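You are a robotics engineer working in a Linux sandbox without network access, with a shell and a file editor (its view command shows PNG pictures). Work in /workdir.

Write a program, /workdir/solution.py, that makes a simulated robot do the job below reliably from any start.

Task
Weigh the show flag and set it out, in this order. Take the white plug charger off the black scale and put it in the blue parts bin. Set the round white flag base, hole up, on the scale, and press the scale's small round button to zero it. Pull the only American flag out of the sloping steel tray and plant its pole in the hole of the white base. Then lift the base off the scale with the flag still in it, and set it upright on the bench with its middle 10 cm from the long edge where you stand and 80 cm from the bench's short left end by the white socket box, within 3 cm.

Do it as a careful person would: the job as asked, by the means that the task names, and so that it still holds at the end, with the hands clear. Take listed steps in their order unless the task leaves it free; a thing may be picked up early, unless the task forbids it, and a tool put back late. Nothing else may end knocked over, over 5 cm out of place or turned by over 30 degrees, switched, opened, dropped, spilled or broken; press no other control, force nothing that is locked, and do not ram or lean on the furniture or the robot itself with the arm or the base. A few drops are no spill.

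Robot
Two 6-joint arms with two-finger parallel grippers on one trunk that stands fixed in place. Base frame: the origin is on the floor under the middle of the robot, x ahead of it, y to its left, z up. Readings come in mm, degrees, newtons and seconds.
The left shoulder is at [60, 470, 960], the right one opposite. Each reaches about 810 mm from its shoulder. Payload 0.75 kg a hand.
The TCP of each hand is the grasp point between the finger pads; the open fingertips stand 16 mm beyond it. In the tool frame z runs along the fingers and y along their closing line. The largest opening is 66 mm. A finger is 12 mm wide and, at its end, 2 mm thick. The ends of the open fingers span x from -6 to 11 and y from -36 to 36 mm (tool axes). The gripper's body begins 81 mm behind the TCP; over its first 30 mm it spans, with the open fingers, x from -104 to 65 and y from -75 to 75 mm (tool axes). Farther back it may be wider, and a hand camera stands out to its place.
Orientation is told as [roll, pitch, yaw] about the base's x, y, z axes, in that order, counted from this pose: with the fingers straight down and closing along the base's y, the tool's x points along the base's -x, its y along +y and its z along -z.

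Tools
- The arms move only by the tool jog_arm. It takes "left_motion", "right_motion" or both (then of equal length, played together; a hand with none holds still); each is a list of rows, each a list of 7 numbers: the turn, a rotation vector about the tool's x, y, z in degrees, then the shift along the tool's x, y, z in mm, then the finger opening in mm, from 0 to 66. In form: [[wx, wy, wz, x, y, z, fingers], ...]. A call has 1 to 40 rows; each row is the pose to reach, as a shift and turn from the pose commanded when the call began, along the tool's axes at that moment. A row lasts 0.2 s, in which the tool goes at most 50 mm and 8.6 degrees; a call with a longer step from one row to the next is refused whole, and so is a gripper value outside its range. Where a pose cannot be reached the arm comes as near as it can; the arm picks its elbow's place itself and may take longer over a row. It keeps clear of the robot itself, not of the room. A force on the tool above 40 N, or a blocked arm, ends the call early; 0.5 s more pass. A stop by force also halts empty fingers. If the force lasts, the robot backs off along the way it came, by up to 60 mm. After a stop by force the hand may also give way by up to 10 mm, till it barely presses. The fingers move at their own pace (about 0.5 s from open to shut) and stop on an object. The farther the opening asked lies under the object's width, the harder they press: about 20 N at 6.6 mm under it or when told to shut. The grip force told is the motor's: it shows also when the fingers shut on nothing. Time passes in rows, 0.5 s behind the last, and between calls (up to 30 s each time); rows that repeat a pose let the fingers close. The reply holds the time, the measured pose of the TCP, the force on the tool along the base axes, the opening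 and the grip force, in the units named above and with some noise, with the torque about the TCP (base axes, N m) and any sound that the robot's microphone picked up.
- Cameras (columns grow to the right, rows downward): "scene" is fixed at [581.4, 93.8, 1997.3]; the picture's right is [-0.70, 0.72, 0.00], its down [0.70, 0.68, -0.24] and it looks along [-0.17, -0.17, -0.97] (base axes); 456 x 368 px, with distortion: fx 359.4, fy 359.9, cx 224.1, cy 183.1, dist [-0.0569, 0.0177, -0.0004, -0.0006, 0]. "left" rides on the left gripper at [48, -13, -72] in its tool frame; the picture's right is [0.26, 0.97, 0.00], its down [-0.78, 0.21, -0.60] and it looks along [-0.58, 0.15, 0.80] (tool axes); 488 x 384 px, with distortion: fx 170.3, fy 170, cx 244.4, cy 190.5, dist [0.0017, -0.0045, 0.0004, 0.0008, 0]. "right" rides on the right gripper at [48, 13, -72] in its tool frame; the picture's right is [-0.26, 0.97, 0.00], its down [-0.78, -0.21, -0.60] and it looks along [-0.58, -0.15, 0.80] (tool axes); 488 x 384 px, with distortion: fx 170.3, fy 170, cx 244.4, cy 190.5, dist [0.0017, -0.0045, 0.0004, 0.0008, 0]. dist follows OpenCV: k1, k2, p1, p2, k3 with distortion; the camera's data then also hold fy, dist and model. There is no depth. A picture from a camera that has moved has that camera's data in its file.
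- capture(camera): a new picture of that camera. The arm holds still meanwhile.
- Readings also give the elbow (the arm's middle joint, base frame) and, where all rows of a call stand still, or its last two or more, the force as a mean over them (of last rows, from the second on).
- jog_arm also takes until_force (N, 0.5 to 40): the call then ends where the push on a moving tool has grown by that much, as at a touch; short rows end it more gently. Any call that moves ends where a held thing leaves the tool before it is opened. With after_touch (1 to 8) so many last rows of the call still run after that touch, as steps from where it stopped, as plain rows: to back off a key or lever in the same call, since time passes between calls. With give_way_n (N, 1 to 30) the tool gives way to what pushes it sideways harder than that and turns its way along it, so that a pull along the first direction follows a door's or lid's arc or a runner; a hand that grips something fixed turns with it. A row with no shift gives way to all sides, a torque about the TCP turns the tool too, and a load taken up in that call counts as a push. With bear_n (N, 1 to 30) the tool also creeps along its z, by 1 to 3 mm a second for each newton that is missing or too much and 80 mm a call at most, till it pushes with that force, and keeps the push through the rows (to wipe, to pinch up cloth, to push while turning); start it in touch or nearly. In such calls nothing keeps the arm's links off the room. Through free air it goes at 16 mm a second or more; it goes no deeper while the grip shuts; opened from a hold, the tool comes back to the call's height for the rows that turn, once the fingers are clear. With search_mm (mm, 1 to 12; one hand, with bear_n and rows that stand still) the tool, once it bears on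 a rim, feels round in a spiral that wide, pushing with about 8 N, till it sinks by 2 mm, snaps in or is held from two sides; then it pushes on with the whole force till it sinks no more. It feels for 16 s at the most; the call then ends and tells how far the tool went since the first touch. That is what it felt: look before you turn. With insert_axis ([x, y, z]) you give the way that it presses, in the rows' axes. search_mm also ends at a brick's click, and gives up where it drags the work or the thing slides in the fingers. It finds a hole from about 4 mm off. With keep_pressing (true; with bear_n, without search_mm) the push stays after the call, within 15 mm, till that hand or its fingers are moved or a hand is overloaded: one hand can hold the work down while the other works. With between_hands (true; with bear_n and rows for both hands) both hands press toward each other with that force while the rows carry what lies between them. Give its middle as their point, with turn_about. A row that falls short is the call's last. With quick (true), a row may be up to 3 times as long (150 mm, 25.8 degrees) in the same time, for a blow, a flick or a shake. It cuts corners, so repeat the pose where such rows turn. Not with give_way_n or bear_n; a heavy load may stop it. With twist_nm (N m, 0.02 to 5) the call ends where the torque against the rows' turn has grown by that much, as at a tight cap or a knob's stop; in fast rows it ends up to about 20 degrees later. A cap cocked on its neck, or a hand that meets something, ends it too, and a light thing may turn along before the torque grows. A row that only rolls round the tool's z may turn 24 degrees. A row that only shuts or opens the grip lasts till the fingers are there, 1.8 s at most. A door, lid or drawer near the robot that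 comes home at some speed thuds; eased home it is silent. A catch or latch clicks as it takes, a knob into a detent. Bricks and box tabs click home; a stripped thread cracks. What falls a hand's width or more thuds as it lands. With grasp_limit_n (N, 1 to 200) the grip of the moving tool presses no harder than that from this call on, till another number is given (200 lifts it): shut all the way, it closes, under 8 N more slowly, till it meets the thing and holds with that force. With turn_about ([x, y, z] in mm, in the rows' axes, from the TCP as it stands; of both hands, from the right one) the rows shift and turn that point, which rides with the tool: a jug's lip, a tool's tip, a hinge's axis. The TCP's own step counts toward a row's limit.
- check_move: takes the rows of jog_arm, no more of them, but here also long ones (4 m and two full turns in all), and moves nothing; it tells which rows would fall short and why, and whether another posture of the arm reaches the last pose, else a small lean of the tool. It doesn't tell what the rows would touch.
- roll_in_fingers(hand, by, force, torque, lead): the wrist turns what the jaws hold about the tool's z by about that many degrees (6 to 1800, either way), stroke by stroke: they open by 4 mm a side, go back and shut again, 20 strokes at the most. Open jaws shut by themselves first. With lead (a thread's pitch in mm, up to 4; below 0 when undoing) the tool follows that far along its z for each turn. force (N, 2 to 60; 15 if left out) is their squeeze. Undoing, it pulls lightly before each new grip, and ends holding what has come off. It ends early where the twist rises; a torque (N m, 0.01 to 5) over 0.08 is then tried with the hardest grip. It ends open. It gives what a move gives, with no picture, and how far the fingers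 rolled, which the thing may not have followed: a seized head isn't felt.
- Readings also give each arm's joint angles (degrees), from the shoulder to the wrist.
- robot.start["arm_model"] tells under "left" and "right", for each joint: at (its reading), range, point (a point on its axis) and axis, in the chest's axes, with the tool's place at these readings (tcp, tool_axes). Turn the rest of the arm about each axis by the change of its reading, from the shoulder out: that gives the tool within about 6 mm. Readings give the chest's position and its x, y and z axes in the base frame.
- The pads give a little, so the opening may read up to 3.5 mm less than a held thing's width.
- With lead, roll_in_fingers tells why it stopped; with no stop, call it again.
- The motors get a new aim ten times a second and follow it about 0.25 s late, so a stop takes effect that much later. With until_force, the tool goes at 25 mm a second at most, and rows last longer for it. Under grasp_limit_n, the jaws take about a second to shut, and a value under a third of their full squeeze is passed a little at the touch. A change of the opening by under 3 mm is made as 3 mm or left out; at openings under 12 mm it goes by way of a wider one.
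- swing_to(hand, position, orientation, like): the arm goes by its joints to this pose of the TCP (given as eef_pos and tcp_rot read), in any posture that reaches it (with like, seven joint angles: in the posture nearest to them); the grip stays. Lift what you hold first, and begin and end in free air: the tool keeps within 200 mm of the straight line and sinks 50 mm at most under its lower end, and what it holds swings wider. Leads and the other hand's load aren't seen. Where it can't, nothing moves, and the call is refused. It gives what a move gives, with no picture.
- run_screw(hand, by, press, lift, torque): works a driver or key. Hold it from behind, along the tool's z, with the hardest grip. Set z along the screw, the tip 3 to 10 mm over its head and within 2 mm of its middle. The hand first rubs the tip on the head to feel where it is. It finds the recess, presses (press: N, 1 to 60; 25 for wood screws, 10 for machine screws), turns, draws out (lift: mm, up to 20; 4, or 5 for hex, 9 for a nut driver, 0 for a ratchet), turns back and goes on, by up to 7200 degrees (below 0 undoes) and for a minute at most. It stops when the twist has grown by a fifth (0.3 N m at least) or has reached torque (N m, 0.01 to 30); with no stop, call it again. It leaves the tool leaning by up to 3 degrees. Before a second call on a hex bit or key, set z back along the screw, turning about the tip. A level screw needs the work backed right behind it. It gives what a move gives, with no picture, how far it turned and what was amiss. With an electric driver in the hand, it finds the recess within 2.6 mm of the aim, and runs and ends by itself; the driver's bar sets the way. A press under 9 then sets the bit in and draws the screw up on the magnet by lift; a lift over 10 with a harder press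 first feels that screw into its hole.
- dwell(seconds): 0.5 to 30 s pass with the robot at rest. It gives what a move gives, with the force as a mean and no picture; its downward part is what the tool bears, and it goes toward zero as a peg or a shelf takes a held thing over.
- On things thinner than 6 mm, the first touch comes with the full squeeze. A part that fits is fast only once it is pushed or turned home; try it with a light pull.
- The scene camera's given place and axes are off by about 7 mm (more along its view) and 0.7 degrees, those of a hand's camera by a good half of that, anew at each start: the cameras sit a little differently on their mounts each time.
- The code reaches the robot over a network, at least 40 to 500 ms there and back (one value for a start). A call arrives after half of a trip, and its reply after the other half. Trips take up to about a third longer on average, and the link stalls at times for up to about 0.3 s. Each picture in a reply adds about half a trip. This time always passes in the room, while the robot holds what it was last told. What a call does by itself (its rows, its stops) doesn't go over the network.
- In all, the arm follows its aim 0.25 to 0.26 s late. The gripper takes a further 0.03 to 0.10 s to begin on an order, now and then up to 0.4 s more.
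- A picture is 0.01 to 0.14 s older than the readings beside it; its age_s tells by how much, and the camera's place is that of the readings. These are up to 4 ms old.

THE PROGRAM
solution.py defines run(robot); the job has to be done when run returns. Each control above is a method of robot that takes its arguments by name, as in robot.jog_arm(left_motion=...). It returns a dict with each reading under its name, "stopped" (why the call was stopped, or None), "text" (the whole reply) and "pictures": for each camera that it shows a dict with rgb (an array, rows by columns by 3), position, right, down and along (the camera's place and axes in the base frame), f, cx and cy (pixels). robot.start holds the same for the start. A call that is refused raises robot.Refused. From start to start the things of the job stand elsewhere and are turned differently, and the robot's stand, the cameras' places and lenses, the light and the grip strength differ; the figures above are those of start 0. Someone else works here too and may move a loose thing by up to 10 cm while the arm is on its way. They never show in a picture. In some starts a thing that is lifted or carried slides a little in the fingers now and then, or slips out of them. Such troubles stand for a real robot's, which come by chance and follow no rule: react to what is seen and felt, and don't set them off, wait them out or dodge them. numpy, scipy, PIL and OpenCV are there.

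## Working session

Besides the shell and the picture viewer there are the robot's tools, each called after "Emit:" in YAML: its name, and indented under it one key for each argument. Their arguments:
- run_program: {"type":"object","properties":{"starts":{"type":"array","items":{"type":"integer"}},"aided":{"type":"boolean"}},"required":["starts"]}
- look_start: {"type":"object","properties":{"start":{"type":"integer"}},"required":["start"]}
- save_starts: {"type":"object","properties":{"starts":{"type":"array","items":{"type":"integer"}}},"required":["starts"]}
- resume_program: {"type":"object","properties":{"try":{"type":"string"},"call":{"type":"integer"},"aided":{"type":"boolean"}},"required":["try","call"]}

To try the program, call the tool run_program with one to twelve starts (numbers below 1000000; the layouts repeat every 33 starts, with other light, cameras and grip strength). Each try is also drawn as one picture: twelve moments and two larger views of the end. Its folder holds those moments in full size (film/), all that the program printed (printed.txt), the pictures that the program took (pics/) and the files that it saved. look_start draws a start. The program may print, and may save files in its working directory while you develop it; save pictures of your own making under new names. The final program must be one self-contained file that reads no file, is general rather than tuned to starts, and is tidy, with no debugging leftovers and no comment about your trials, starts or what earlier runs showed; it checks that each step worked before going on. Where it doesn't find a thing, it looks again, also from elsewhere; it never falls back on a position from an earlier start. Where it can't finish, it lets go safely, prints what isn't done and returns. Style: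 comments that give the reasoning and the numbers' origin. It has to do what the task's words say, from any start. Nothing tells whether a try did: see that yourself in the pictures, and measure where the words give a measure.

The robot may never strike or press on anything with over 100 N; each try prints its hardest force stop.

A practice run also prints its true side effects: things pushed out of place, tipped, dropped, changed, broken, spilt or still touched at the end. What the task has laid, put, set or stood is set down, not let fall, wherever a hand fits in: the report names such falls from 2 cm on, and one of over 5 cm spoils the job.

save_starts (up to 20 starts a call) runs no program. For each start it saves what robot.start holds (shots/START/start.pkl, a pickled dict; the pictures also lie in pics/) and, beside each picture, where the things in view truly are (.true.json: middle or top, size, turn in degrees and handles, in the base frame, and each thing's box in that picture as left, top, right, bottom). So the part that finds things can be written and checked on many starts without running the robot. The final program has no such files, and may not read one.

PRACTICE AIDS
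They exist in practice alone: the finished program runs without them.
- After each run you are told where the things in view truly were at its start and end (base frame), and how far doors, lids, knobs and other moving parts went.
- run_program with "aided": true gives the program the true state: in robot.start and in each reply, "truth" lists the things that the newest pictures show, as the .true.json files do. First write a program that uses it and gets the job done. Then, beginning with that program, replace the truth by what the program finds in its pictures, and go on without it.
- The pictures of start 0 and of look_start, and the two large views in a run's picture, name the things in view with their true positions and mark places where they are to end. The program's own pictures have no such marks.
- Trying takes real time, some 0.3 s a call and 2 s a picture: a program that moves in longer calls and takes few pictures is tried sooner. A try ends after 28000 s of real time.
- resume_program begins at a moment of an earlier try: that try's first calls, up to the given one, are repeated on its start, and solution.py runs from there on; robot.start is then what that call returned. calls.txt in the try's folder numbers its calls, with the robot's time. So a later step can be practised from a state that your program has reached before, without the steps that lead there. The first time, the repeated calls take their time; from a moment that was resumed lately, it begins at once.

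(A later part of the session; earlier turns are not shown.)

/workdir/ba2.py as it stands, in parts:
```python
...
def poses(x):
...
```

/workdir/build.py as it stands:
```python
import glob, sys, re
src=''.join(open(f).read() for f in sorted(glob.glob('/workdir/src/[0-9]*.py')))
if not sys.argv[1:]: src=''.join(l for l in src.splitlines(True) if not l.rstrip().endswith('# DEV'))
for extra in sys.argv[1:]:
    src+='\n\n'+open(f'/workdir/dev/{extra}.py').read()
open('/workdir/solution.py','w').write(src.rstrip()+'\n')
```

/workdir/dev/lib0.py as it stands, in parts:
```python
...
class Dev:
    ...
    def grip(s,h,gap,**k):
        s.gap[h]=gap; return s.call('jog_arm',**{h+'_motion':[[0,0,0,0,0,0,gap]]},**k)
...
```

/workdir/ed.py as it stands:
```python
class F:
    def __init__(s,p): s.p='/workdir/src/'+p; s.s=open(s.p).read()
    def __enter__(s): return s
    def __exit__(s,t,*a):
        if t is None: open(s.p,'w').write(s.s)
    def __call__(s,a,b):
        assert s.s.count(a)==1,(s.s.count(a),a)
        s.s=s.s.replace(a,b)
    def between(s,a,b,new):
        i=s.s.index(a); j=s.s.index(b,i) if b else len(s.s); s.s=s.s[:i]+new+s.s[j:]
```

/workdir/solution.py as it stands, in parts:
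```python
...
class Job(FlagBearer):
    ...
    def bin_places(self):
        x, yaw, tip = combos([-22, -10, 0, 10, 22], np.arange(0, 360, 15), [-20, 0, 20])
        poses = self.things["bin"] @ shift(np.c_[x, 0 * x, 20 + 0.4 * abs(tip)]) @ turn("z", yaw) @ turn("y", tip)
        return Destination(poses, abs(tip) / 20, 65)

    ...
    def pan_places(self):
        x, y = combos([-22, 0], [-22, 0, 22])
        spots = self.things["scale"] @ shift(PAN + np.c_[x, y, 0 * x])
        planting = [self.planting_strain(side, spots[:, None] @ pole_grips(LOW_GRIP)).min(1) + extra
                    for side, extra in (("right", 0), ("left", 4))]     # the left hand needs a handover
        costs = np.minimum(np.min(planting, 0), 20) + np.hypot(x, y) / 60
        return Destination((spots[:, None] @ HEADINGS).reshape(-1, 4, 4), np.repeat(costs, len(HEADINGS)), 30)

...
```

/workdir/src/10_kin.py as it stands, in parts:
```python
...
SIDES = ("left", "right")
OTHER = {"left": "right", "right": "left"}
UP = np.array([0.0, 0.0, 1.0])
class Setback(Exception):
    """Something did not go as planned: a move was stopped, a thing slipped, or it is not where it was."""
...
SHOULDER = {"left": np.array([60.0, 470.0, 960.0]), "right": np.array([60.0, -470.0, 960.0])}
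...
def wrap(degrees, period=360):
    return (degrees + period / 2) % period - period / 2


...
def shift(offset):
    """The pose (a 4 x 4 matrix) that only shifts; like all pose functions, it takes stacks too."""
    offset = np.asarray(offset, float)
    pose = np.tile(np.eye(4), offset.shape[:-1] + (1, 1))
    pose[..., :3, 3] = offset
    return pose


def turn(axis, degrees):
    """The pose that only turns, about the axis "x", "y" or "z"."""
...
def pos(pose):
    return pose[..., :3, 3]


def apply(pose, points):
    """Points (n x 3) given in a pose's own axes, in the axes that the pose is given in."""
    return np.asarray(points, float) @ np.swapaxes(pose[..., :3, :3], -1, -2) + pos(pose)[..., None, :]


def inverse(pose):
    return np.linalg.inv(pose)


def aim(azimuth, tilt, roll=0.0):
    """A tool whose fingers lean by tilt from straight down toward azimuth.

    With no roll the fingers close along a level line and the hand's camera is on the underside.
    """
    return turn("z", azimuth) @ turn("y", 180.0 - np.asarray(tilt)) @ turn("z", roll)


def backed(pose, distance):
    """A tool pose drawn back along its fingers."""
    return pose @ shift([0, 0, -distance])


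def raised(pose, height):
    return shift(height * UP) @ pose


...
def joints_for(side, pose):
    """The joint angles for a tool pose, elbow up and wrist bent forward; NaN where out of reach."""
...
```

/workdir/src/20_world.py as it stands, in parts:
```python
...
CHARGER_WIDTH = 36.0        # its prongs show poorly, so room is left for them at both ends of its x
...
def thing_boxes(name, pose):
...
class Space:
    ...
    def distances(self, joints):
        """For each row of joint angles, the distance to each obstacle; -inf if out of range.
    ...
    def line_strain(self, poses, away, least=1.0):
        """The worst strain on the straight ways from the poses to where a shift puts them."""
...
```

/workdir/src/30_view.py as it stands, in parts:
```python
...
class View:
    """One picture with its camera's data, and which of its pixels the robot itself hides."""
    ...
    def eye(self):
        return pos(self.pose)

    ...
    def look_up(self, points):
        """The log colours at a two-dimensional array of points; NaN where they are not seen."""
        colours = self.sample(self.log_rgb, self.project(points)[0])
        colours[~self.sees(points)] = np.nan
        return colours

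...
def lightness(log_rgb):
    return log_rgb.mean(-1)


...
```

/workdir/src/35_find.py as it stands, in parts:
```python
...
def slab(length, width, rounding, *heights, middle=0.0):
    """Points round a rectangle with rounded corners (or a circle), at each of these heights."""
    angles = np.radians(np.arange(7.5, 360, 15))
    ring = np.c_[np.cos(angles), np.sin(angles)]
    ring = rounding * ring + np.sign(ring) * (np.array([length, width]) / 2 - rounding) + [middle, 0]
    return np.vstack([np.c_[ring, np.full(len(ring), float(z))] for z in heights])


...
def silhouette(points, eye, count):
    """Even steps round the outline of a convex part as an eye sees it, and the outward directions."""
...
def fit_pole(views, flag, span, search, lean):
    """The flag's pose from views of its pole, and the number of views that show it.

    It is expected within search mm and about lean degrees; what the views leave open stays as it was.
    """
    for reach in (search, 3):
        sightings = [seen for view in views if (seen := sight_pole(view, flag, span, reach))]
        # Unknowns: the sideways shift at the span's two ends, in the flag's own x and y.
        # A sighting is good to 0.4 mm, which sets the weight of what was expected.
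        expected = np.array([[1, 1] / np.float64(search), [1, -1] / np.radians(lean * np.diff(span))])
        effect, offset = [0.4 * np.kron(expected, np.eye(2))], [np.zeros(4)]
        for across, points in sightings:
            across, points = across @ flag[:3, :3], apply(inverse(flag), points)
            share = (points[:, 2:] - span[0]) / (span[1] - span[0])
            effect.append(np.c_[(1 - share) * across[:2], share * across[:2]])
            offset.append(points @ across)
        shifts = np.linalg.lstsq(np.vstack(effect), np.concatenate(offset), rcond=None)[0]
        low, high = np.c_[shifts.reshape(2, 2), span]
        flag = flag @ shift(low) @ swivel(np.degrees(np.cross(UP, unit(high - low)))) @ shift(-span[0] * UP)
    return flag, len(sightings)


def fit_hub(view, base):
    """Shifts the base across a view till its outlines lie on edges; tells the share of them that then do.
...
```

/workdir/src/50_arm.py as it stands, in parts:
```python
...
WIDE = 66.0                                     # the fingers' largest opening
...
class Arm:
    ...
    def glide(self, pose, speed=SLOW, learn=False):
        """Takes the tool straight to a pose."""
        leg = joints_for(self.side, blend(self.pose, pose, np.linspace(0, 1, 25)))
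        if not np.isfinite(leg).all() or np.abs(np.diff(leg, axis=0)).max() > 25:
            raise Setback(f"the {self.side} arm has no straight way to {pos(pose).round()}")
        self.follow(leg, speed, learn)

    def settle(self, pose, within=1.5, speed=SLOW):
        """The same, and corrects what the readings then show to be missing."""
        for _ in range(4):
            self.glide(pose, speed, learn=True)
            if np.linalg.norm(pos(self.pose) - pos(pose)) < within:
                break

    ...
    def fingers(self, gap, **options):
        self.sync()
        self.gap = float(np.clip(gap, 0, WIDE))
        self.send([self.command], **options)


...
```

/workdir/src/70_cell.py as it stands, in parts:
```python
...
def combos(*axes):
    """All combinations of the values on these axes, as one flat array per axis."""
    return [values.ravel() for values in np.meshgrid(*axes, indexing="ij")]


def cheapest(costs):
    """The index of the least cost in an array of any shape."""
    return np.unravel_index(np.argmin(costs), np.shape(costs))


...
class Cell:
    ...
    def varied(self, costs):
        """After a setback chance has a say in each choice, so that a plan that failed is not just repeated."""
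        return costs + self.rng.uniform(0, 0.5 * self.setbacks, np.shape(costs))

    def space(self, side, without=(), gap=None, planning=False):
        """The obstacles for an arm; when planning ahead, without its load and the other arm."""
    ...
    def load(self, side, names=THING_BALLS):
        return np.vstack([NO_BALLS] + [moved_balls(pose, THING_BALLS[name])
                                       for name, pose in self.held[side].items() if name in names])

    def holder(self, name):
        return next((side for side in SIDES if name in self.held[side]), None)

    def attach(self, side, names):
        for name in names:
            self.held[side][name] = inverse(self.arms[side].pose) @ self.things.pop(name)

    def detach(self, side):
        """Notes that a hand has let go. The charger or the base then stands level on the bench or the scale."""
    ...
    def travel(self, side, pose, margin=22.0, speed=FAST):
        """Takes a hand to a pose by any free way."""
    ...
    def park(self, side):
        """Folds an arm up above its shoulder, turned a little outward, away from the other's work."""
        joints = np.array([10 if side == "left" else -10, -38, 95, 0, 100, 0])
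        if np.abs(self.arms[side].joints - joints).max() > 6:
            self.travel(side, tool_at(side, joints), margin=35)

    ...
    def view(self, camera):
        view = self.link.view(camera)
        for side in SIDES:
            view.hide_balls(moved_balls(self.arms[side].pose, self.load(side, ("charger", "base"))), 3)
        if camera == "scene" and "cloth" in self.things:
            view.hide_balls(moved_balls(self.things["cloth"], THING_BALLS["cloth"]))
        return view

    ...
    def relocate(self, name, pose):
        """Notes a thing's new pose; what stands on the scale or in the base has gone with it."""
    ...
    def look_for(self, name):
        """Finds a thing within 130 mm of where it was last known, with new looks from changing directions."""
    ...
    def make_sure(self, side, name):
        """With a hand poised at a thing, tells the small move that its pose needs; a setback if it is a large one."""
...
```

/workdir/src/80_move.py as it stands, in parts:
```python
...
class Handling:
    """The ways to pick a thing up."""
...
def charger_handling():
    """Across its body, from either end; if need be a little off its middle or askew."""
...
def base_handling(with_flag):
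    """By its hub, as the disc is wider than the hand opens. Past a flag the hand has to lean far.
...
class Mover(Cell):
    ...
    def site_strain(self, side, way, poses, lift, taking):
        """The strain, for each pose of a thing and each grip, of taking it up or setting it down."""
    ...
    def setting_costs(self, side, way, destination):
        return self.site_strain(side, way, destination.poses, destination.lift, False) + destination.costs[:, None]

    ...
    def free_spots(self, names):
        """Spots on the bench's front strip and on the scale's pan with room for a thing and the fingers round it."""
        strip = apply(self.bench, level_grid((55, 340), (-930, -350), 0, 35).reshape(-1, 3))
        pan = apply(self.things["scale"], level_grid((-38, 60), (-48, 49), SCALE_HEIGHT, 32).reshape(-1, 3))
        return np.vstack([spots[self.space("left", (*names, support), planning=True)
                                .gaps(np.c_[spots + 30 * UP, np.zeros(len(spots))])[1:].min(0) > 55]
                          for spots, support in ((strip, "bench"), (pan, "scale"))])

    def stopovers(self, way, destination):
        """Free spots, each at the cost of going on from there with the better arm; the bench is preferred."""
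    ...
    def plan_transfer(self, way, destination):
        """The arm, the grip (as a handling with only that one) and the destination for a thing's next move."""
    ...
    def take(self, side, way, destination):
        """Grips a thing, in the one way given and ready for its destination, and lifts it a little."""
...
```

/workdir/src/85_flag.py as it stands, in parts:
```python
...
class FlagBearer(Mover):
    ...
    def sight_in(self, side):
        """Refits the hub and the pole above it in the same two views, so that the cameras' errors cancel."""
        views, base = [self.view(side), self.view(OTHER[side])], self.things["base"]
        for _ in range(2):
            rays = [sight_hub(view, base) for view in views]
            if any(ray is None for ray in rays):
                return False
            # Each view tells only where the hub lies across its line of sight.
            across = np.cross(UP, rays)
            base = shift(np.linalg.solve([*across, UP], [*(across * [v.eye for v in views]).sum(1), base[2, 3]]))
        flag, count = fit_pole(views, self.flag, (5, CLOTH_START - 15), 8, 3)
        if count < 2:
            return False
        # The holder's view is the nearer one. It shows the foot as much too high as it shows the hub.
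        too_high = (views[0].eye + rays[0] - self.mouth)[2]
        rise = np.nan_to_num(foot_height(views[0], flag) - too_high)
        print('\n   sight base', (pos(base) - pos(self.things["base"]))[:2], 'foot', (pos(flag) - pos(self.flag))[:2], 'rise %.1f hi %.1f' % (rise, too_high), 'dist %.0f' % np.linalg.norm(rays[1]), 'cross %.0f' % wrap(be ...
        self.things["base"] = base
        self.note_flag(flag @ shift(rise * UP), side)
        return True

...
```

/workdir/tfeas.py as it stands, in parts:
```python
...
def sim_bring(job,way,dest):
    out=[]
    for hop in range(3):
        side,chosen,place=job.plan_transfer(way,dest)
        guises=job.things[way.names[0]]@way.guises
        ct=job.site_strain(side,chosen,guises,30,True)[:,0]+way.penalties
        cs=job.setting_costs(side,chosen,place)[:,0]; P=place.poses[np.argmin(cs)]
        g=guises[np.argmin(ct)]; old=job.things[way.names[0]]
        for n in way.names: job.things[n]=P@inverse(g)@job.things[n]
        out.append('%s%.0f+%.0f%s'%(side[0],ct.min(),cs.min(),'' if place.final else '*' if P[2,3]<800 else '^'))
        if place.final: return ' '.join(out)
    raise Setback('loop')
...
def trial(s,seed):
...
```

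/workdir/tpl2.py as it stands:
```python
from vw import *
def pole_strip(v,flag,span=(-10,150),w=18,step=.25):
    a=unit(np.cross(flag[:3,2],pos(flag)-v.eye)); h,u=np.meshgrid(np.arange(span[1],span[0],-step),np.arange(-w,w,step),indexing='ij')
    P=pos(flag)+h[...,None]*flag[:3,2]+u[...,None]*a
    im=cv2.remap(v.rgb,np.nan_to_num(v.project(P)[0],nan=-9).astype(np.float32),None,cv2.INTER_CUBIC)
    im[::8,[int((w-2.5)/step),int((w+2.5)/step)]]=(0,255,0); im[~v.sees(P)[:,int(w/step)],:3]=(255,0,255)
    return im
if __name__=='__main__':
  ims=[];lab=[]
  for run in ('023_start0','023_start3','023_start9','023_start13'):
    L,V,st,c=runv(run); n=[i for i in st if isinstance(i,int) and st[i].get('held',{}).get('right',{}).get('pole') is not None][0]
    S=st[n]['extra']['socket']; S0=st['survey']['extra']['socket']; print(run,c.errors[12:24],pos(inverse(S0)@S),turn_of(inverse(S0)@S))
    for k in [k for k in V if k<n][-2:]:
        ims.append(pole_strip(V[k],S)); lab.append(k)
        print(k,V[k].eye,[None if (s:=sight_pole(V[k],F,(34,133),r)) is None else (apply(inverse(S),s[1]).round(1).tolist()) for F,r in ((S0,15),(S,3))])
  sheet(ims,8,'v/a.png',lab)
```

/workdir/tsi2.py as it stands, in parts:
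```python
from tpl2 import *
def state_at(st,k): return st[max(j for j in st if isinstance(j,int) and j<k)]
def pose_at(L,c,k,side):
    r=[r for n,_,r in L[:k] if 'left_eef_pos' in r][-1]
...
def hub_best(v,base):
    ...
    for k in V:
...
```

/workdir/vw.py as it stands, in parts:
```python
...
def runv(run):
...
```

```bash
cd /workdir && export OMP_NUM_THREADS=1 && cat > tfe2.py <<'E'
from tfeas import *
for s,seed in eval(sys.argv[1]):
    res=trial(s,seed); job=base_job
    if 'FAIL' not in res[-1]: print(s,seed,res); continue
    name='charger' if 'charger' in res[-1] else 'base'
    way=charger_handling() if name=='charger' else base_handling(False); dest=job.bin_places() if name=='charger' else job.pan_places()
    print(s,seed,name,pos(job.things[name]).round(),'bin',pos(job.things['bin'])[:2].round(),'scale',pos(job.things['scale'])[:2].round(),'bench',pos(job.bench)[:2].round())
    guises=job.things[name]@way.guises
    so=job.stopovers(way,dest)
    for side in SIDES:
        t=(job.site_strain(side,way,guises,30,True)+way.penalties[:,None]).min(0); st_=job.setting_costs(side,way,dest).min(0); sp=job.setting_costs(side,way,so).min(0,initial=np.inf)
        print('  ',side,'dist %.0f'%np.linalg.norm((pos(job.things[name])-SHOULDER[side])[:2]),[(int(k),round(t[k],1),round(st_[k],1),round(sp[k],1)) for k in np.flatnonzero(np.isfinite(t))].__repr__().replace('np.float64',''))
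E
python tfe2.py '[(2,1),(2,2),(6,3),(15,2),(15,3),(16,2),(16,3),(17,2),(17,3),(18,2),(18,3),(20,2),(24,3)]'
```

```text
2 1 base [625. -58. 790.] bin [393. 319.] scale [459. 111.] bench [338. 756.]
   left dist 774 []
   right dist 699 []
2 2 base [691. -16. 790.] bin [399. 304.] scale [465.  96.] bench [344. 741.]
   left dist 797 []
   right dist 777 []
6 3 charger [605.  -9. 808.] bin [464. 229.] scale [525.  -3.] bench [330. 642.]
   left dist 725 []
   right dist 714 []
15 2 charger [623.  32. 808.] bin [482. 173.] scale [542.  23.] bench [387. 593.]
   left dist 713 []
   right dist 754 []
15 3 charger [615.  32. 808.] bin [483. 175.] scale [543.  25.] bench [388. 595.]
   left dist 707 []
   right dist 749 []
16 2 charger [622. 131. 808.] bin [536. 276.] scale [587. 110.] bench [336. 755.]
   left dist 657 []
   right dist 823 []
16 3 charger [632.  98. 808.] bin [522. 269.] scale [573. 103.] bench [322. 748.]
   left dist 682 []
   right dist 806 []
17 2 base [ 690. -154.  790.] bin [450. 218.] scale [603.  47.] bench [380. 692.]
   left dist 887 []
   right dist 705 []
17 3 charger [682.  50. 808.] bin [451. 218.] scale [604.  47.] bench [381. 692.]
   left dist 751 []
   right dist 811 []
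18 2 charger [576.  53. 808.] bin [464. 172.] scale [574.  -4.] bench [341. 641.]
   left dist 664 []
   right dist 735 []
18 3 charger [605.  -1. 808.] bin [460. 177.] scale [570.   1.] bench [337. 646.]
   left dist 720 []
   right dist 719 []
20 2 charger [693. 102. 808.] bin [660. 303.] scale [627. 148.] bench [383. 793.]
   left dist 732 []
   right dist 853 []
24 3 charger [616.  43. 808.] bin [501. 198.] scale [540.  14.] bench [328. 659.]
   left dist 700 []
   right dist 756 []
```

```bash
cd /workdir && export OMP_NUM_THREADS=1 && cat > tfe3.py <<'E'
from tfeas import *
names='top legs face tipA tipB upper lip pins back block bottle bowl turnt plate'.split()
for s,seed in eval(sys.argv[1]):
    res=trial(s,seed); job=base_job
    name='charger' if 'charger' in res[-1] else 'base'
    P=job.things[name]; print(s,seed,name,pos(P).round())
    for side in SIDES:
        if name=='base':
            az,tilt=combos(np.arange(0,360,3),np.arange(15,68,3)); tools=shift(pos(P))@turn('z',az)@backed(shift([4,0,24])@aim(0*tilt,tilt),8); roll=0*az
        else:
            az,tilt,roll=combos(np.r_[-45:46:5,135:226:5],np.arange(15,68,3),[0,180]); tools=P@backed(raised(aim(az,tilt,roll),14),4)
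        sp=job.space(side,(name,),WIDE,True)
        D=np.min([sp.distances(joints_for(side,t)) for t in (tools,raised(tools,30),backed(tools,25),backed(tools,55))],0)
        nm=names+[n for n in job.things if n!=name for _ in thing_boxes(n,np.eye(4))]+['arm','sh']
        c=D.min(1); ok=np.flatnonzero(c>=1)
        if name=='charger' and len(ok): k=ok[np.argmin(np.abs(wrap(az[ok],180))-0.1*c[ok])]
        else: k=np.argmax(c)
        if np.isfinite(c[k]): print('  ',side,'n',len(ok),'az',az[k],'tilt',tilt[k],'roll',roll[k],[(nm[j],round(float(D[k,j]),1)) for j in np.argsort(D[k])[:3]],joints_for(side,tools[k]).round())
E
python tfe3.py '[(2,1),(2,2),(2,3),(6,3),(15,2),(15,3),(16,2),(16,3),(17,2),(17,3),(18,2),(18,3),(20,2),(24,3)]'
```

```text
2 1 base [625. -58. 790.]
   right n 0 az 9 tilt 57 roll 0 [('tipB', -6.4), ('upper', -4.8), ('tipA', 5.3)] [ 44.  59.  59. -71.  31.  89.]
2 2 base [691. -16. 790.]
2 3 base [642. -21. 790.]
   right n 0 az 27 tilt 54 roll 0 [('tipB', -24.4), ('upper', -19.1), ('tipA', -7.0)] [ 41.  63.  48. -36.  19.  42.]
6 3 charger [605.  -9. 808.]
   left n 12 az 205 tilt 54 roll 0 [('scale', 1.3), ('top', 19.3), ('bin', 47.1)] [-35.  63.  46. -52.  31.  66.]
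   right n 28 az -25 tilt 54 roll 180 [('scale', 4.5), ('tipB', 6.0), ('top', 6.1)] [ 33.  61.  52.  56.  31. 108.]
15 2 charger [623.  32. 808.]
   left n 0 az 225 tilt 48 roll 0 [('scale', 0.9), ('bin', 3.5), ('bin', 9.5)] [-36.  58.  54. -19.  21.  23.]
15 3 charger [615.  32. 808.]
   left n 0 az 225 tilt 48 roll 0 [('scale', 0.9), ('bin', 5.0), ('bin', 11.2)] [-36.  56.  58. -19.  20.  24.]
16 2 charger [622. 131. 808.]
   left n 13 az 200 tilt 30 roll 180 [('scale', 2.6), ('bin', 5.7), ('bin', 5.9)] [ -25.   59.   43.  -25.   58. -125.]
16 3 charger [632.  98. 808.]
   left n 7 az 215 tilt 51 roll 0 [('scale', 1.1), ('bin', 3.3), ('bin', 16.8)] [-27.  53.  66. -58.  26.  74.]
17 2 base [ 690. -154.  790.]
   right n 0 az 3 tilt 57 roll 0 [('tipB', -1.8), ('upper', 0.8), ('tipA', 2.4)] [ 34.  59.  59. -71.  27.  86.]
17 3 charger [682.  50. 808.]
18 2 charger [576.  53. 808.]
   left n 21 az 200 tilt 27 roll 180 [('scale', 2.4), ('bin', 5.5), ('top', 20.4)] [ -34.   61.   39.  -18.   59. -138.]
   right n 3 az -30 tilt 54 roll 0 [('scale', 1.3), ('top', 19.3), ('tipB', 37.5)] [ 41.  63.  47.  42.  23. -50.]
18 3 charger [605.  -1. 808.]
   left n 2 az 215 tilt 51 roll 0 [('scale', 1.1), ('bin', 4.4), ('bin', 7.1)] [-37.  60.  52. -38.  23.  47.]
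   right n 24 az -25 tilt 51 roll 180 [('scale', 4.2), ('tipB', 5.5), ('upper', 9.4)] [ 34.  63.  46.  46.  34. 119.]
20 2 charger [693. 102. 808.]
   left n 2 az 225 tilt 54 roll 0 [('scale', 1.3), ('top', 19.3), ('bin', 32.3)] [-26.  62.  48. -43.  23.  52.]
24 3 charger [616.  43. 808.]
   left n 0 az 215 tilt 48 roll 0 [('scale', 0.9), ('bin', 3.1), ('bin', 16.7)] [-33.  56.  57. -39.  26.  52.]
```

```bash
cd /workdir && export OMP_NUM_THREADS=1 && cat > /tmp/e2.py <<'E'
import sys; sys.path.insert(0,'/workdir')
from ed import F
with F('80_move.py') as r:
    r('''    round: bool             # whether any heading is as good as another
''','''    round: bool             # whether any heading is as good as another
    ledge: tuple            # where fingertips can drag it by: how far before its middle, and how high
''')
    r('''    askew, along = combos([0, -10, 10, -20, 20], [0, -6, 6])
    return Handling(("charger",), backed(raised(aim(azimuth, tilt, roll), 14), 4),
                    shift(np.outer(along, [1, 0, 0])) @ turn("z", askew), (askew / 10) ** 2 + abs(along) / 30,
                    CHARGER_WIDTH, 46, False)''','''    askew, along = combos([0, -10, 10, -20, 20], [0, -6, 6])
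    return Handling(("charger",), backed(raised(aim(azimuth, tilt, roll), 15), 4),
                    shift(np.outer(along, [1, 0, 0])) @ turn("z", askew), (askew / 10) ** 2 + abs(along) / 30,
                    CHARGER_WIDTH, 46, False, (6, 24))''')
    r('''22, 56, True)''','''22, 56, True, (25, 6))''')
    r('''    def setting_costs(self, side, way, destination):
''','''    def taking_costs(self, way, poses):
        """For each arm, each pose of a thing and each grip, the cost of taking it up in its best guise."""
        guises = poses[..., None, :, :] @ way.guises
        return np.array([(self.site_strain(side, way, guises, 30, True) + way.penalties[:, None]).min(-2)
                         for side in SIDES])

    def setting_costs(self, side, way, destination):
''')
    r('''        guises = self.things[way.names[0]] @ way.guises
        taking = np.array([(self.site_strain(side, way, guises, 30, True) + way.penalties[:, None]).min(0)
                           for side in SIDES])
        best = (np.inf,)
''','''        taking, best = self.taking_costs(way, self.things[way.names[0]]), (np.inf,)
''')
    r('''        if len(best) == 1:
            raise Setback(f"no arm can move the {way.names[0]} from where it is")
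        return best[1:]
''','''        return best[1:]

    def plan_drag(self, way):
        """The arm, its pose with the fingertips' lowest corner on a thing, and the pull to a spot fit for a grip."""
        pose = self.things[way.names[0]]
        pulls = self.free_spots(way.names) - pos(pose)
        pulls = pulls[(np.abs(pulls[:, 2]) < 5) & (np.linalg.norm(pulls, axis=1) < 110)]
        onward = self.taking_costs(way, shift(pulls) @ pose).min((0, 2)) + np.linalg.norm(pulls, axis=1) / 40
        azimuth, tilt = combos(np.arange(0, 360, 5), [35, 45, 52, 58, 64])
        tools = (shift(pos(pose)) @ turn("z", azimuth) @ shift([-way.ledge[0], 0, way.ledge[1]])
                 @ aim(0, tilt) @ shift([-8.5, 0, -16]))
        spaces = [self.space(side, way.names[:1], DRAG_OPENING, True) for side in SIDES]
        costs = self.varied([[space.line_strain(tools, 40 * UP) + space.line_strain(tools, pull) + cost
                              for pull, cost in zip(pulls, onward)] for space in spaces])
        if not np.isfinite(costs).any():
            raise Setback(f"no arm can move the {way.names[0]} from where it is")
        side, pull, tool = cheapest(costs)
        return SIDES[side], tools[tool], pulls[pull]

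    def draw_nearer(self, way):
        """Drags a thing that no hand can grip where it stands; the fingertips reach some 30 mm farther than a grip."""
        side, tool, pull = self.plan_drag(way)
        arm, name = self.arms[side], way.names[0]
        self.park(OTHER[side])
        arm.fingers(WIDE)
        self.travel(side, raised(tool, 40))
        tool = self.make_sure(side, name) @ tool
        arm.fingers(DRAG_OPENING)
        arm.settle(raised(tool, 6), 2)
        self.lost.add(name)
        for pose in (tool, shift(pull) @ tool):
            arm.glide(raised(pose, -4))     # the soft arm then bears with a few newtons
        arm.glide(raised(arm.pose, 40))
        self.relocate(name, shift(pull) @ self.things[name])
        arm.fingers(WIDE)
        self.look_for(name)
''')
    r('''        name = way.names[0]
        while True:
            side, place = self.holder(name), destination
            if side is None:
                side, chosen, place = self.plan_transfer(way, destination)
                self.take(side, chosen, place)
''','''        name = way.names[0]
        for _ in range(4):
            side, place = self.holder(name), destination
            if side is None:
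                plan = self.plan_transfer(way, destination)
                if not plan:
                    self.draw_nearer(way)
                    continue
                side, chosen, place = plan
                self.take(side, chosen, place)
''')
    r('''                return side
            self.park(side)
''','''                return side
            self.park(side)
        raise Setback(f"the {name} gets no nearer to its place")
''')
    r('''HEADINGS = turn("z", np.arange(0, 360, 5))
''','''DRAG_OPENING = 14.0         # two fingertips this far apart keep a thing from swinging round
HEADINGS = turn("z", np.arange(0, 360, 5))
''')
    r('''        """The arm, the grip (as a handling with only that one) and the destination for a thing's next move."""''','''        """The arm, the grip (as a handling with only that one) and the place for a thing's next move, if any."""''')
E
python /tmp/e2.py; python - <<'E'
s=open('/workdir/tfeas.py').read()
s=s.replace('''        side,chosen,place=job.plan_transfer(way,dest)
''','''        plan=job.plan_transfer(way,dest)
        if not plan:
            side,tool,pull=job.plan_drag(way); job.relocate(way.names[0],shift(pull)@job.things[way.names[0]]); out.append('DRAG %s %s t%.0f'%(side[0],pull[:2].round(),np.degrees(np.arccos(-tool[2,2])))); continue
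        side,chosen,place=plan
''').replace('range(3)','range(4)')
open('/workdir/tfeas.py','w').write(s)
E
cat > tfe4.py <<'E'
from tfeas import *
for s,seed in eval(sys.argv[1]):
    t=time.time(); print(s,seed,' | '.join(trial(s,seed)),'%.0fs'%(time.time()-t),flush=True)
E
python tfe4.py '[(2,0),(2,1),(2,2),(2,3),(6,3),(15,2),(15,3),(16,2)]' > /tmp/f0.txt 2>&1 & python tfe4.py '[(16,3),(17,2),(17,3),(18,2),(18,3),(20,2),(24,3)]'; wait; cat /tmp/f0.txt
```

```text
16 3 l6+2 | DRAG r [-24.  -2.] t52 r1+5* l0+3 | plant 2/0 | l1+1 15s
17 2 l6+3 | DRAG r [-46. -14.] t52 r1+2 | plant 1/0 | l1+1 8s
17 3 DRAG l [-84.  45.] t58 l2+2 | r2+2 | plant 1/0 | r1+1 5s
18 2 DRAG l [-40.  -9.] t45 l2+1 | r1+1 | plant 0/0 | r1+1 6s
18 3 DRAG r [-72. -14.] t52 l2+2 | r0+1 | plant 0/0 | r1+1 7s
20 2 DRAG l [-104.   -2.] t58 l1+3 | l1+5 | plant inf/0 | l1+1 3s
24 3 DRAG l [-82. -14.] t52 l2+2 | r1+1 | plant 0/0 | r2+1 6s
2 0 l1+1 | DRAG r [-22. -11.] t52 r1+1 | plant 0/0 | l1+1 7s
2 1 l1+1 | DRAG r [-57. -11.] t52 r1+1 | plant 0/0 | l1+1 7s
2 2 l1+1 | FAIL no arm can move the base from where it is 6s
2 3 l1+1 | FAIL no arm can move the base from where it is 6s
6 3 DRAG r [-53.  22.] t52 l2+2 | r0+1 | plant 0/0 | r1+2 6s
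15 2 DRAG l [-55. -56.] t52 r2+6* l2+2 | r1+1 | plant 0/0 | r1+1 8s
15 3 DRAG l [-78. -23.] t52 l2+2 | r0+1 | plant 0/0 | r1+1 6s
16 2 l6+2 | l1+5 | plant inf/0 | l1+1 6s
```

```bash
cd /workdir && cat dev/t10.py; cat > dev/t11.py <<'E'
def run(robot):
    robot.capture(camera='right'); robot.capture(camera='scene')
E
python build.py state t11 log
```

```text
def run(robot):
    job = Job(robot); _restore(job, '027_start17', 209)
    for a in job.arms.values(): a.command_known = False
    job.recover()
    print(job.persist(job.set_out), job.persist(job.clear_hands))
```

Emit:
resume_program:
  try: "031_start29"
  call: 188
  aided: true

```text
start 29: the program ran to its end; ended at 510 s after 2 calls; force stops 0; side effects: stand white is still touched; picture: runs/032_start29/film.png
truly, at the start (base frame, mm): plug charger middle [530.0, 7.0, 820.0], turned 90.0 degrees; parts bin middle [480.0, 137.0, 822.0], turned -90.0 degrees; flag desk stand middle [507.0, -175.0, 806.0], turned -177.0 degrees; kitchen scale pan top [558.0, -13.0, 808.0], turned -90.0 degrees; kitchen scale tare button middle [454.0, -68.0, 809.0], slid to -0.0 (shut 0.0, open 2.0); small american flag middle [589.0, -530.0, 1082.0], turned -57.0 degrees; white stand's hole top [507.0, -175.0, 797.0], turned -177.0 degrees; demo bench top [760.0, -90.0, 790.0], turned 90.0 degrees; degreaser spray trigger middle [447.0, 534.0, 1015.0], turned to -0.0 degrees (shut 0.0, open 20.0); degreaser spray middle [460.0, 500.0, 925.0], turned -70.0 degrees; flag cloth middle [550.0, -578.0, 1110.0], its own corners [[591.0, -536.0, 1093.0], [513.0, -611.0, 1035.0], [478.0, -547.0, 1094.0], [590.0, -560.0, 1191.0]], 41% lying open; sponge bowl middle [460.0, 325.0, 815.0],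 turned 90.0 degrees
truly, at the end (base frame, mm): plug charger middle [487.0, 140.0, 814.0], turned 68.0 degrees; parts bin middle [480.0, 137.0, 822.0], turned -90.0 degrees; flag desk stand middle [547.0, -126.0, 825.0], turned -94.0 degrees; kitchen scale pan top [558.0, -13.0, 808.0], turned -90.0 degrees; kitchen scale tare button middle [454.0, -68.0, 809.0], slid to -0.0 (shut 0.0, open 2.0); small american flag middle [589.0, -530.0, 1082.0], turned -57.0 degrees; white stand's hole top [546.0, -129.0, 817.0], turned -94.0 degrees; demo bench top [760.0, -90.0, 790.0], turned 90.0 degrees; kitchen scale middle [540.0, -13.0, 799.0], turned -90.0 degrees; washer middle [506.0, 115.0, 795.0], turned 0.0 degrees; locating pin middle [802.0, -107.0, 845.0], turned 90.0 degrees; locating pin middle [802.0, -89.0, 845.0], turned 90.0 degrees; nut middle [457.0, 111.0, 798.0], turned 4.0 degrees; locating pin middle [802.0, -71.0, 845.0], turned 90.0 degrees; pin block middle [820.0, -80.0, 803.0], turned 90.0 degrees; degreaser spray trigger middle [447.0, 534.0, 1015.0], turned to -0.0 degrees (shut 0.0, open 20.0)
truly, parts that move: kitchen scale tare button slides from 0 (shut) to 2 (open) mm: -0 at the start, -0 to -0 on the way, -0 at the end; degreaser spray trigger turns from 0 (shut) to 20 (open) degrees: -0 at the start, -0 to -0 on the way, -0 at the end; turntable plate turns from 0 (shut) to 360 (open) degrees: 0.3 at the start, 0.3 to 0.3 on the way, 0.3 at the end
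calls 2 pics 2 cpu 0
```

```bash
cd /workdir && export OMP_NUM_THREADS=1 && cat > tsw.py <<'E'
from tsi2 import *
import os
def swings(v,tool,base,A=(0,-12,12,-24,24,-36,36)):
    pivot=tool@shift([4,0,9]); out=[]
    for a in A:
        out.append(fit_hub(v,pivot@turn('y',a)@inverse(pivot)@base)[1])
    return np.array(out)
L,V,st,c=runv('031_start29'); L2=pickle.load(open('runs/032_start29/log.pkl','rb'))
v=View('right',L2[1][2]['pictures']['right'],L2[0][2]); c.place([v]); P=pose_at(L,c,189,'right'); print('droop',swings(v,P,P@st[188]['held']['right']['base']))
P=pose_at(L,c,190,'right'); print('flip',swings(V[190],P,P@st[188]['held']['right']['base']))
for d in sorted(glob.glob('/workdir/runs/0*_start*')):
    run=os.path.basename(d)
    if run<'026' or not os.path.exists(d+'/states.pkl') or run[:3] in('028','032'): continue
    L,V,st,c=runv(run)
    for k in [k for k in V if V[k].camera in SIDES and k>5 and 'base' in state_at(st,k)['held'][V[k].camera]][:1]:
        side=V[k].camera; P=pose_at(L,c,k,side); print(run[-2:],swings(V[k],P,P@state_at(st,k)['held'][side]['base']).round(1),end=' ')
E
python tsw.py
```

```text
droop [0.23 0.17 0.28 0.18 0.48 0.24 0.22]
flip [0.04 0.04 0.08 0.07 0.09 0.03 0.03]
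10 [0.5 0.2 0.4 0.4 0.3 0.3 0.1] 11 [0.7 0.5 0.5 0.4 0.3 0.3 0.2] 13 [0.6 0.5 0.5 0.3 0.4 0.1 0.1] 16 [0.8 0.5 0.5 0.3 0.4 0.3 0.3] 18 [0.5 0.1 0.3 0.2 0.3 0.1 0.3] t3 [0.6 0.5 0.4 0.4 0.2 0.3 0.3] t1 [0.5 0.3 0.2 0.3 0.1 0.4 0.1] 17 [0.3 0.2 0.3 0.2 0.3 0.2 0.3] t2 [0.4 0.3 0.3 0.3 0.2 0.3 0.2] 20 [0.5 0.2 0.3 0.3 0.3 0.2 0.4] 23 [0.5 0.2 0.6 0.4 0.3 0.3 0.3] 26 [0.6 0.4 0.4 0.3 0.1 0.3 0.2] 27 [0.5 0.4 0.2 0.3 0.3 0.2 0.2] 28 [0.8 0.3 0.7 0.3 0.3 0.3 0.3] 12 [0.5 0.3 0.4 0.3 0.1 0.2 0.4] 14 [0.6 0.4 0.3 0.4 0.2 0.2 0.2] 15 [0.4 0.4 0.2 0.3 0.2 0.2 0.2] t4 [0.6 0.4 0.4 0.2 0.2 0.3 0.3] t5 [0.5 0.3 0.3 0.2 0.2 0.3 0.2] t6 [0.5 0.4 0.3 0.3 0.1 0.3 0.2] t7 [0.4 0.3 0.4 0.2 0.3 0.2 0.2] t8 [0.4 0.1 0.2 0.2 0.2 0.1 0.2] 19 [0.4 0.3 0.4 0.3 0.2 0.2 0.1] 22 [0.5 0.3 0.3 0.1 0.2 0.2 0.3] 24 [0.2 0.3 0.2 0.1 0.1 0.2 0.1] t8 [0.6 0.3 0.4 0.3 0.1 0.2 0.2] 17 [0.3 0.2 0.3 0.2 0.3 0.2 0.3] 21 [0.4 0.2 0.3 0.2 0.2 0.2 0.3] 25 [0.3 0.4 0.3 0.3 0.2 0.1 0.1] 29 [0.  0.  0.1 0.1 0.1 0.  0. ] 31 [0.5 0.4 0.4 0.3 0.2 0.2 0.2] 32 [0.9 0.6 0.6 0.3 0.4 0.3 0.3] 
```

```bash
cd /workdir && export OMP_NUM_THREADS=1 && cat > tsw.py <<'E'
from tsi2 import *
import os
def swings(v,tool,base,A=np.arange(-40,61,4)):
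    pivot=tool@shift([4,0,9]); poses=pivot@turn('y',A)@inverse(pivot)@base; out=[]
    for pose in poses:
        spots,outward=silhouette(slab(71,71,35.5,0,6),pos(inverse(pose)@v.pose),60)
        spots,outward=apply(pose,spots),outward@pose[:3,:3].T
        a,b=lightness(v.look_up(np.array([spots-3*outward,spots+3*outward])))
        out.append(np.nan_to_num(np.clip(a-b,-.5,0.5)).mean()*2)
    out=np.array(out); return '%d:%.2f/%.2f'%(A[np.argmax(out)],out.max(),out[np.abs(A)<=8].max())
L,V,st,c=runv('031_start29'); L2=pickle.load(open('runs/032_start29/log.pkl','rb'))
v=View('right',L2[1][2]['pictures']['right'],L2[0][2]); c.place([v]); P=pose_at(L,c,189,'right'); print('droop',swings(v,P,P@st[188]['held']['right']['base']))
P=pose_at(L,c,190,'right'); print('flip',swings(V[190],P,P@st[188]['held']['right']['base']))
for d in sorted(glob.glob('/workdir/runs/0*_start*')):
    run=os.path.basename(d)
    if run<'026' or not os.path.exists(d+'/states.pkl') or run[:3] in('028','032'): continue
    L,V,st,c=runv(run)
    for k in [k for k in V if V[k].camera in SIDES and k>5 and 'base' in state_at(st,k)['held'][V[k].camera]][:1]:
        side=V[k].camera; P=pose_at(L,c,k,side); print(run[-2:],swings(V[k],P,P@state_at(st,k)['held'][side]['base']),end=' | ')
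E
python tsw.py
```

```text
droop 28:0.69/0.28
flip 20:0.35/0.28
10 -4:0.58/0.58 | 11 0:0.55/0.55 | 13 4:0.50/0.50 | 16 12:0.63/0.59 | 18 16:0.36/0.33 | t3 -4:0.41/0.41 | t1 -4:0.19/0.19 | 17 12:0.28/0.28 | t2 0:0.67/0.67 | 20 48:0.48/0.43 | 23 12:0.65/0.64 | 26 0:0.46/0.46 | 27 20:0.37/0.24 | 28 8:0.51/0.51 | 12 -28:0.38/0.35 | 14 8:0.50/0.50 | 15 0:0.36/0.36 | t4 -16:0.44/0.41 | t5 12:0.43/0.43 | t6 -12:0.42/0.42 | t7 60:0.40/0.30 | t8 -4:0.14/0.14 | 19 -24:0.43/0.42 | 22 8:0.55/0.55 | 24 -4:0.09/0.09 | t8 12:0.62/0.59 | 17 16:0.30/0.22 | 21 12:0.30/0.29 | 25 -16:0.41/0.37 | 29 20:0.35/0.28 | 31 4:0.46/0.46 | 32 8:0.49/0.49 | 
```

```bash
cd /workdir && export OMP_NUM_THREADS=1 && cat > /tmp/e3.py <<'E'
import sys; sys.path.insert(0,'/workdir')
from ed import F
with F('35_find.py') as r:
    r('''def foot_height(view, flag):''','''def has_tipped(view, base, tool):
    """Whether a held base has tipped between the fingers: its disc then stands out much better at another angle."""
    pivot, angles, contrasts = tool @ shift([4, 0, 9]), np.arange(-40, 61, 4), []
    for pose in pivot @ turn("y", angles) @ inverse(pivot) @ base:
        spots, outward = silhouette(slab(71, 71, 35.5, 0, 6), pos(inverse(pose) @ view.pose), 60)
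        inner, outer = lightness(view.look_up(np.array([apply(pose, spots + k * outward) for k in (-3, 3)])))
        contrasts.append(np.nan_to_num(np.clip(2 * (inner - outer), -1, 1)).mean())
    return max(contrasts) > np.compress(np.abs(angles) <= 8, contrasts).max() + 0.25    # glare makes up to 0.15


def foot_height(view, flag):''')
with F('80_move.py') as r:
    r('''        self.attach(side, way.names)
        arm.glide(raised(arm.pose, 30))
''','''        self.attach(side, way.names)
        arm.glide(raised(arm.pose, 30))
        if name == "base" and has_tipped(self.link.view(side), arm.pose @ self.held[side][name], arm.pose):
            arm.glide(tool)
            arm.fingers(way.release)
            self.detach(side)
            raise Setback("the base tips in the fingers")
''')
E
python /tmp/e3.py; python build.py state log
```

```text
(no output)
```

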